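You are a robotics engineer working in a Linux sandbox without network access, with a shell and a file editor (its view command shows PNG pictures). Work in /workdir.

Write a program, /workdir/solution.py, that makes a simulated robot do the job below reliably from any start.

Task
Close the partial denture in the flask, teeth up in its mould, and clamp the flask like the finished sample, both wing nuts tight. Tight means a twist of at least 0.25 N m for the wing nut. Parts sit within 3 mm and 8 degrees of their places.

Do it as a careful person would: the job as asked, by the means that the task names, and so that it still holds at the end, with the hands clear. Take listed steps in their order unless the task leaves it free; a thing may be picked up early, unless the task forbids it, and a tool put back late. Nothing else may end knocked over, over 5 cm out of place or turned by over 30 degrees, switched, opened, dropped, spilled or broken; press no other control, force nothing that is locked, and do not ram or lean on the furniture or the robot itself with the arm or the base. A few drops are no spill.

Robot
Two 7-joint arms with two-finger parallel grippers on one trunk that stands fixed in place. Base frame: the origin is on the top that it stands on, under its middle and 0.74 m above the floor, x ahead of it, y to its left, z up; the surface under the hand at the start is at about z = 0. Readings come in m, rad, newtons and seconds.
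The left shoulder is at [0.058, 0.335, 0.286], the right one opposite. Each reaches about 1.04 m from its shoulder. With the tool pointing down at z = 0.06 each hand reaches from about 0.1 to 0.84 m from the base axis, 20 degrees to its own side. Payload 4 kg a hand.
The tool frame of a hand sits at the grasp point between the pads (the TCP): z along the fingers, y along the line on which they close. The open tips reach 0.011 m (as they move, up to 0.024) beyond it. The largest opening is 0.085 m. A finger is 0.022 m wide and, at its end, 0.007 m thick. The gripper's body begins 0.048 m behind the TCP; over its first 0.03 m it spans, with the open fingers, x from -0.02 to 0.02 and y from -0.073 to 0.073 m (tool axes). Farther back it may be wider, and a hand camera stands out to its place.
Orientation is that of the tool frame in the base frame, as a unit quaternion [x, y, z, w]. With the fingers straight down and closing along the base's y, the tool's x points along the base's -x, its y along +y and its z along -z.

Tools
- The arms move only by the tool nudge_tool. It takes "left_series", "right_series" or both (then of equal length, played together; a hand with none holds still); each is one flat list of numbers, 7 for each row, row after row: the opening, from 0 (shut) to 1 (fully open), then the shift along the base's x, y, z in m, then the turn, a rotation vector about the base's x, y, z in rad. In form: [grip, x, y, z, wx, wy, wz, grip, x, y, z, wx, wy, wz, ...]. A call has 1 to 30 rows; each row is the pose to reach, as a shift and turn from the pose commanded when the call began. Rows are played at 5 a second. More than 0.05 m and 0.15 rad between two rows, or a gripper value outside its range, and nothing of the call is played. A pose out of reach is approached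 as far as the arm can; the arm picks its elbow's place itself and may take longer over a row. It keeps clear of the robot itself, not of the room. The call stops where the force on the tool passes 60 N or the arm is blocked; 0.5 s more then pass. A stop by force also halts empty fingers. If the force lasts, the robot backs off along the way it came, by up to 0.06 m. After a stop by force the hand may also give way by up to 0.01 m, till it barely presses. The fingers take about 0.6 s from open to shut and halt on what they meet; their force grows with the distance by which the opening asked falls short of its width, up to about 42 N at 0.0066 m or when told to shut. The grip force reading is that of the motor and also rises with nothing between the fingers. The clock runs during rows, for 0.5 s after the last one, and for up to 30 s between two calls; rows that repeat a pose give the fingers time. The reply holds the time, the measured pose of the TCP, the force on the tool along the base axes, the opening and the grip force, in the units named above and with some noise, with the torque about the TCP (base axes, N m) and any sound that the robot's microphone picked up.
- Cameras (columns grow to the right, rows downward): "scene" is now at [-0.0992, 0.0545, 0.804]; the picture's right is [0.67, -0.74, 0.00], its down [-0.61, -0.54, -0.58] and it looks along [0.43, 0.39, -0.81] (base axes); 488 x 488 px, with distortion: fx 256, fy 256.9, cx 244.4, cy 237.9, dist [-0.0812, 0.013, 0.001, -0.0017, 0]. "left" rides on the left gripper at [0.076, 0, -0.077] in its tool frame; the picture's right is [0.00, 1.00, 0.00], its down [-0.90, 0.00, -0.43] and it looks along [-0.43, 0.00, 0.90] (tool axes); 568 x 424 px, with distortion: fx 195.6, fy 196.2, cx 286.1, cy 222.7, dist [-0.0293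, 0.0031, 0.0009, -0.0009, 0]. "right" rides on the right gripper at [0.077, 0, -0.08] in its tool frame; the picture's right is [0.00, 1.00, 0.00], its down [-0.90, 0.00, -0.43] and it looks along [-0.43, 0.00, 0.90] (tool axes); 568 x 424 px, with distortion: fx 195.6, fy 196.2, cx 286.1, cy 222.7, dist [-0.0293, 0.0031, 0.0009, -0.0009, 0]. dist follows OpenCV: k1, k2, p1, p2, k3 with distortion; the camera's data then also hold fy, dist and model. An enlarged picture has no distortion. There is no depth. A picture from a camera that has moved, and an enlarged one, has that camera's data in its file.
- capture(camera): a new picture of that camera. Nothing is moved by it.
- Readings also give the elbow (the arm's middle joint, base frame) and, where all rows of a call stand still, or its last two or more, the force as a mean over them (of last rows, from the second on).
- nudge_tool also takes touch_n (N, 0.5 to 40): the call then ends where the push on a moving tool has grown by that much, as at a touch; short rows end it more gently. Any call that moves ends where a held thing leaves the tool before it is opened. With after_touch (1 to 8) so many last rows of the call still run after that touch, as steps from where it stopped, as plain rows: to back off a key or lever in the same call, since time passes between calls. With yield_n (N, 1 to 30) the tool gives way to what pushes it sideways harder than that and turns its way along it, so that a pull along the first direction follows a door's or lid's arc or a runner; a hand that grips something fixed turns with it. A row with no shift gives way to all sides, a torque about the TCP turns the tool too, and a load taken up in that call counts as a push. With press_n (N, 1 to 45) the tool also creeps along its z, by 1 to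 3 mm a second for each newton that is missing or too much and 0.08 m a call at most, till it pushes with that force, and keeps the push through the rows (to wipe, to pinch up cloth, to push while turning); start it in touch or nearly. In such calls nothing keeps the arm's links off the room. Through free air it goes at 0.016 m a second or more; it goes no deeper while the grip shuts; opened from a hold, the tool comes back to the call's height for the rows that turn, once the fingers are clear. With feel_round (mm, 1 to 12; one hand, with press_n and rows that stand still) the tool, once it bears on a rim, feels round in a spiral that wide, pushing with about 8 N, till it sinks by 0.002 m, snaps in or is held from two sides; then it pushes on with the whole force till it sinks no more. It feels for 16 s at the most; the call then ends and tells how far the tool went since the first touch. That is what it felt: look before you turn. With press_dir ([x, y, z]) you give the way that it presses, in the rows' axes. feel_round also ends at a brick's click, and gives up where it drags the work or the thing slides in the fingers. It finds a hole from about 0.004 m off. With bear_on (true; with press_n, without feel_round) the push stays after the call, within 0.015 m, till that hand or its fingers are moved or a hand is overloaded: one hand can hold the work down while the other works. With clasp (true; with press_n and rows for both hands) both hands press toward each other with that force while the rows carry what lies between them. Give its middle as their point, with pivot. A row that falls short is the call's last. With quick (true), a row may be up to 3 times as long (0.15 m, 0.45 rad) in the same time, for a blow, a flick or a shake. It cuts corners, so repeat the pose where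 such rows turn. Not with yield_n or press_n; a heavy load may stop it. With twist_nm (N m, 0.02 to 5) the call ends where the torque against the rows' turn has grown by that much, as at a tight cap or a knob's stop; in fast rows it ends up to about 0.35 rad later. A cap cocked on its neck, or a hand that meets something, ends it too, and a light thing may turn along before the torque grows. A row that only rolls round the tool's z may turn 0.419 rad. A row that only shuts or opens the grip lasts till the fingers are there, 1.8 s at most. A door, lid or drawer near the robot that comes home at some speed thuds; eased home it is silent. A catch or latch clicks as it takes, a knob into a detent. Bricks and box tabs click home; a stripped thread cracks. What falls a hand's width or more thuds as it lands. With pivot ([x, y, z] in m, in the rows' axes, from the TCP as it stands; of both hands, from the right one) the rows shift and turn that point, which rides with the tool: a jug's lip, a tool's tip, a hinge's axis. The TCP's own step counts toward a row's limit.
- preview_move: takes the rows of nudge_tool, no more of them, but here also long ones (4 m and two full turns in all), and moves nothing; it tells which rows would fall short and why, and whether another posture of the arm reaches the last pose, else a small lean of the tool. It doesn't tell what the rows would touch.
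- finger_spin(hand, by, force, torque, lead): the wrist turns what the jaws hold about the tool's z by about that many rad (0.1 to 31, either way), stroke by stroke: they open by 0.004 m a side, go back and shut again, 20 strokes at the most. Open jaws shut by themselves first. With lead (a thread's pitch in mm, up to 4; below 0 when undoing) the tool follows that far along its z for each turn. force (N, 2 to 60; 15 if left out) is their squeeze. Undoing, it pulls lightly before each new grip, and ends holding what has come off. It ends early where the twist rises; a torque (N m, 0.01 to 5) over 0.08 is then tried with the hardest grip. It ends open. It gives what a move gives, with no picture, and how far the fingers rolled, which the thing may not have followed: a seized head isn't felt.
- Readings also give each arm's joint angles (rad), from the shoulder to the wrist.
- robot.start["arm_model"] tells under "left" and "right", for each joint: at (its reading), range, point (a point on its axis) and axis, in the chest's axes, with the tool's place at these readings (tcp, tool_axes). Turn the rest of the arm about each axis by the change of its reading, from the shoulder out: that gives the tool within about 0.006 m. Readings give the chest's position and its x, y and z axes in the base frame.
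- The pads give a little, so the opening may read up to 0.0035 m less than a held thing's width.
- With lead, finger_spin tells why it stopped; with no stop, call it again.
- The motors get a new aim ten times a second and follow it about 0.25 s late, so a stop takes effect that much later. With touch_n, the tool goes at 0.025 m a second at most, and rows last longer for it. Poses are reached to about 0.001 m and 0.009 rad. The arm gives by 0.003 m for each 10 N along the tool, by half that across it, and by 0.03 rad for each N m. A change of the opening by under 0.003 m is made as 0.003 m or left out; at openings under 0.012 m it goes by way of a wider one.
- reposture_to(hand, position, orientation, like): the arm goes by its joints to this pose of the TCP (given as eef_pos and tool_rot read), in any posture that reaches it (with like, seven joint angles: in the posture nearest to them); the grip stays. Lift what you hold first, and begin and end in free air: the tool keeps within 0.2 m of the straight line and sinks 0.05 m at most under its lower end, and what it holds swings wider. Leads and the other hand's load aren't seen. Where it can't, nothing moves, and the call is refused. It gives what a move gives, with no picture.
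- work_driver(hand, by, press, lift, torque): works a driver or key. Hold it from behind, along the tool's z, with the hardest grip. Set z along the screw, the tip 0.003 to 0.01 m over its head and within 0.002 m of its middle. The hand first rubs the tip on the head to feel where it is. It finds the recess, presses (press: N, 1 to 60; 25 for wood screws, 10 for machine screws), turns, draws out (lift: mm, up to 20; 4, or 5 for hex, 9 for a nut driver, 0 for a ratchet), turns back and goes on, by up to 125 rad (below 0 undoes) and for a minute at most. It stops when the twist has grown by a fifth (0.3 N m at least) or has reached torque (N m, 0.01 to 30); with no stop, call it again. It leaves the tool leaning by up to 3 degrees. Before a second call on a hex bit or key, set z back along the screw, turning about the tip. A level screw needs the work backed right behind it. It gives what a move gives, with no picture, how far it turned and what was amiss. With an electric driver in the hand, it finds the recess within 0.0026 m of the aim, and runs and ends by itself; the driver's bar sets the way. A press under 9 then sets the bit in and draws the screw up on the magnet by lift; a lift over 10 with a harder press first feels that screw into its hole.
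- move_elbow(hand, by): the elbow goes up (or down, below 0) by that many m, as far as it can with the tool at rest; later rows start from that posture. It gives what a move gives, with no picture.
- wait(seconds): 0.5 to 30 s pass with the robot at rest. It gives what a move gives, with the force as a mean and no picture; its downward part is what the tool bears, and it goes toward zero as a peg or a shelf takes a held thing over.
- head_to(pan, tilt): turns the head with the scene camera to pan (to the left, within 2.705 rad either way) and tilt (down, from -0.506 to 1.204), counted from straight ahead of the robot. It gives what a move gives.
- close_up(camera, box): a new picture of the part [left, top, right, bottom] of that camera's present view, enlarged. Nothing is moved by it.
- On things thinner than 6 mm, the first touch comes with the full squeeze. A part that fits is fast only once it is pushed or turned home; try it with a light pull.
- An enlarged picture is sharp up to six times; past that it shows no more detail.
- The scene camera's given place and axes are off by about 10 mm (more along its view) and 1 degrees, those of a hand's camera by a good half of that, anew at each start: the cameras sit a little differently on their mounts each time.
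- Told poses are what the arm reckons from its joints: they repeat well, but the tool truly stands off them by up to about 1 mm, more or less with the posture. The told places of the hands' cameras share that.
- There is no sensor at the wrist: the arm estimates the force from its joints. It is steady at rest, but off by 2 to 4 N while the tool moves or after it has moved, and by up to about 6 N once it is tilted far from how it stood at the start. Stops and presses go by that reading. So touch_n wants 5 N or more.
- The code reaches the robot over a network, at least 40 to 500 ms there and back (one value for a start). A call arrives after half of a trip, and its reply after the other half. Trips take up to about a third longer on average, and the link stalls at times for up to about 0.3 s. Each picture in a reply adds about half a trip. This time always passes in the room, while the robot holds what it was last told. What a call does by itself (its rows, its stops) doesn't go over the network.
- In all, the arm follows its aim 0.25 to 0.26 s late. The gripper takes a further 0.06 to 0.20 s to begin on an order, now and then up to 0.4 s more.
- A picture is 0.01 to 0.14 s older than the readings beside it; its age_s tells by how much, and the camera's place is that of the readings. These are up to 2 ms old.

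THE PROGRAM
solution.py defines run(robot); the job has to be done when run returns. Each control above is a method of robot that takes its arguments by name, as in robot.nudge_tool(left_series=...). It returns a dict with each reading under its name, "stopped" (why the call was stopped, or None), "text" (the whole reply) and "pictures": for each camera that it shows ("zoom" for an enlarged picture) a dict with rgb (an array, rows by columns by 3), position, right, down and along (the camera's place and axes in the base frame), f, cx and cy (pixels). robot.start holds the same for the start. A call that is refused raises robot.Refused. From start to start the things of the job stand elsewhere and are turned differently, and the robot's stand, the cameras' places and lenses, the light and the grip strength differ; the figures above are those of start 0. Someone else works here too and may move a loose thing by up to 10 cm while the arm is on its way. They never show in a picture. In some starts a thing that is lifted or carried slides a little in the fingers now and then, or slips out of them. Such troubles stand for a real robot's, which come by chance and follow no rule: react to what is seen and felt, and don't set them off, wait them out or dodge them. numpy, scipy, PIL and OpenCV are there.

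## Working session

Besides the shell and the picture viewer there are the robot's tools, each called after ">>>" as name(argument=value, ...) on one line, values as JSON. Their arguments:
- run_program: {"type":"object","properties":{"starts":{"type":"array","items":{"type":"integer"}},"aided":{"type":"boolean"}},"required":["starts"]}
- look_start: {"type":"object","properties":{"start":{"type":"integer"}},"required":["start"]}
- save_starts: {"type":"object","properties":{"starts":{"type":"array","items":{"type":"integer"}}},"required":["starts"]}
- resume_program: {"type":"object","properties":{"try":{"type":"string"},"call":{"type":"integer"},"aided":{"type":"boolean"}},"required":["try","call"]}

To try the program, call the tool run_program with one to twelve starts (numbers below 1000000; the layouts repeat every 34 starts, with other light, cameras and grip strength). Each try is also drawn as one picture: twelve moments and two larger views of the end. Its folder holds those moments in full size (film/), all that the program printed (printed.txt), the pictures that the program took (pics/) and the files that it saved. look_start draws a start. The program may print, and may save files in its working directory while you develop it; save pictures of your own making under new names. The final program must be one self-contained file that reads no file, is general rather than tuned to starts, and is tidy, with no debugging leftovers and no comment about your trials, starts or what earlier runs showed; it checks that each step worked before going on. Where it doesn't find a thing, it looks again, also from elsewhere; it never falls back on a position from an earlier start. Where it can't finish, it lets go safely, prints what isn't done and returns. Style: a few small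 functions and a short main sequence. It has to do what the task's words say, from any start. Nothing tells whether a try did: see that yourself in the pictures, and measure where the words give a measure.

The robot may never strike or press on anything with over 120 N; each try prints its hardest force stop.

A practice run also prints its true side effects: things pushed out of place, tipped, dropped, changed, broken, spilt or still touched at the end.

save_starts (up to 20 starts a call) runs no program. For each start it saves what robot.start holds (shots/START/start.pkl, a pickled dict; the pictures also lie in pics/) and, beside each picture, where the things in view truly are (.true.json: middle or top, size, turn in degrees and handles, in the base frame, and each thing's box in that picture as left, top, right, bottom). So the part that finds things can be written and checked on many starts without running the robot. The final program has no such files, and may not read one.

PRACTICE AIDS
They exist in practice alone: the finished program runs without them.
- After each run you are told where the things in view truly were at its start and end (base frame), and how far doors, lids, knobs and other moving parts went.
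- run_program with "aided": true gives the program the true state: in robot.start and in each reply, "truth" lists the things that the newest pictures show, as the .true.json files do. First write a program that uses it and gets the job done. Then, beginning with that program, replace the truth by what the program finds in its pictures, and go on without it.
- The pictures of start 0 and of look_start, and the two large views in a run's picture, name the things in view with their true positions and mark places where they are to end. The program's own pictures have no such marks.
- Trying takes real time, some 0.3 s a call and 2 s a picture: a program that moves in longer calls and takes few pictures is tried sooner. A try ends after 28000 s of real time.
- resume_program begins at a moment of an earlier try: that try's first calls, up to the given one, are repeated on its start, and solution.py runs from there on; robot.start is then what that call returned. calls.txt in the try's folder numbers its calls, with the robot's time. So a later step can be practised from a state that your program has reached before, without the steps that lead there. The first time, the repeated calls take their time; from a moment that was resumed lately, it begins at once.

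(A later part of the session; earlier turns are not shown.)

View /workdir/dev/m.png

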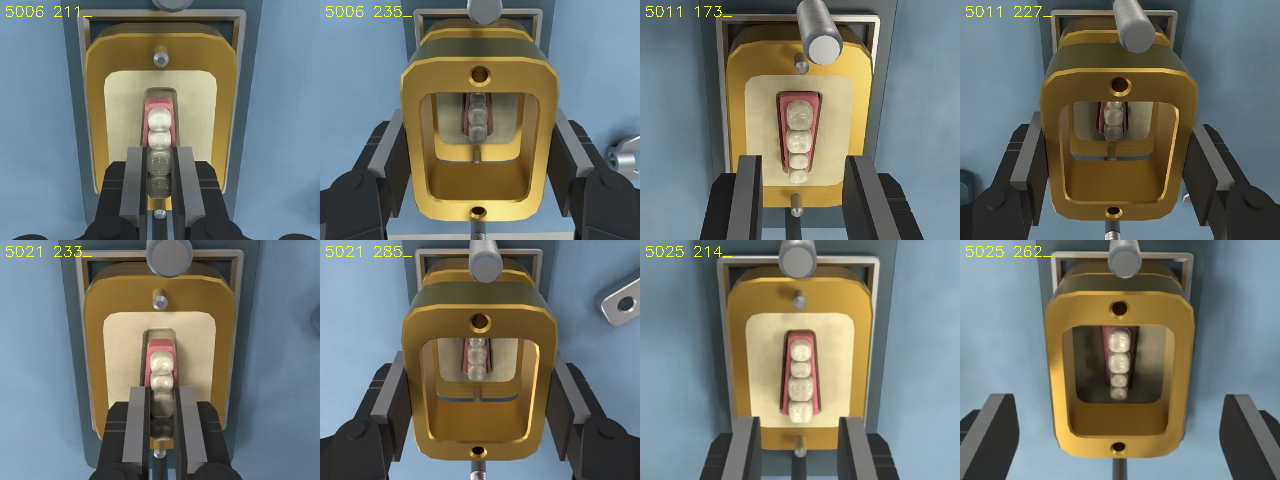

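View /workdir/runs/076_start5029/film.png

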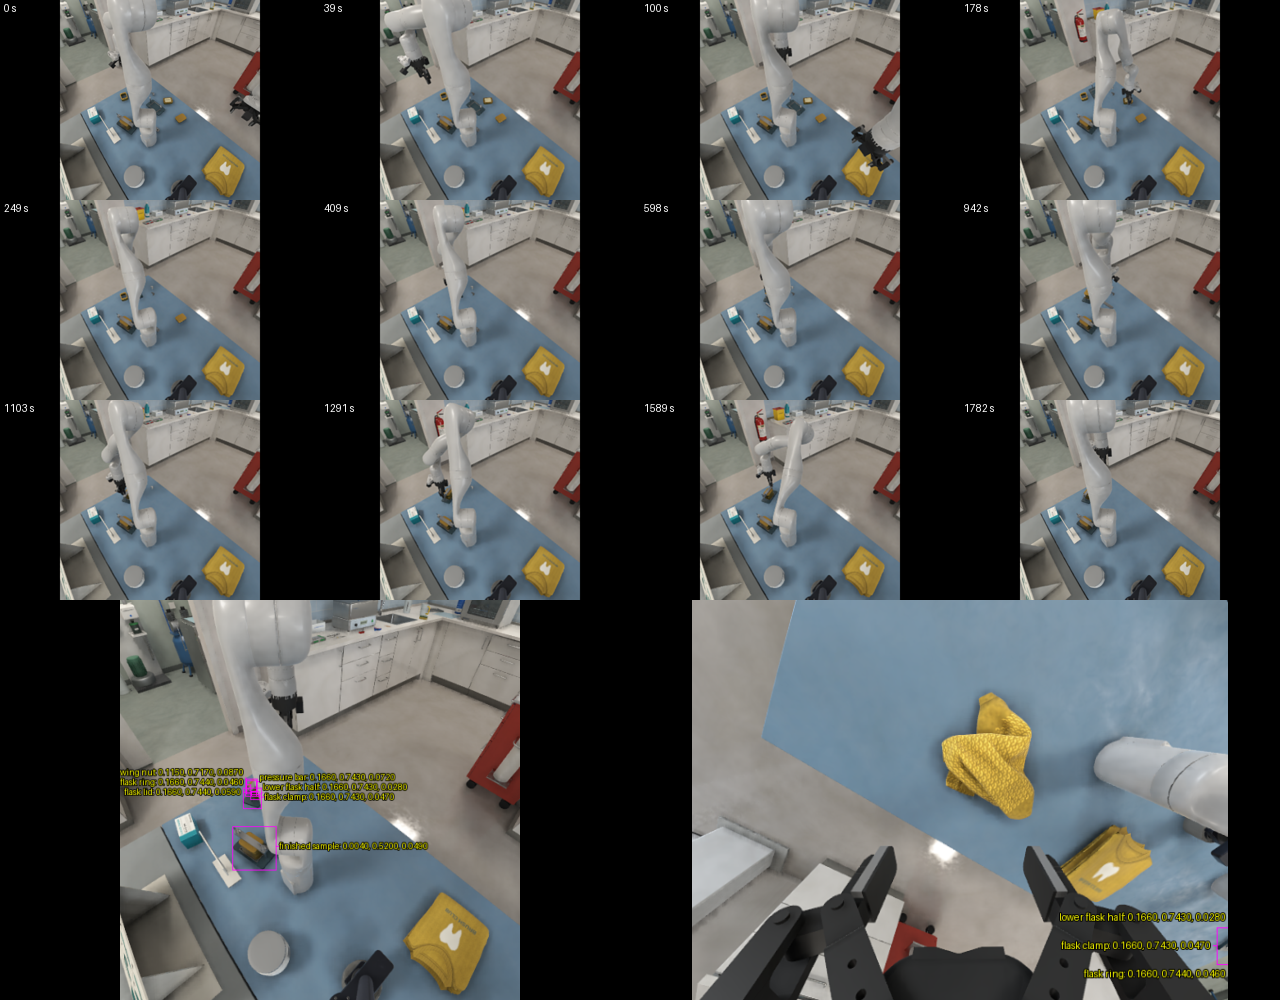

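```bash
cd /workdir && cmp solution.py final_v4.py.txt && echo same && python3 -m py_compile solution.py && echo compiles && wc -l solution.py && grep -nE "open\(|truth|pickle|imwrite|np\.load|np\.save" solution.py | head
```

```text
same
compiles
1983 solution.py
```

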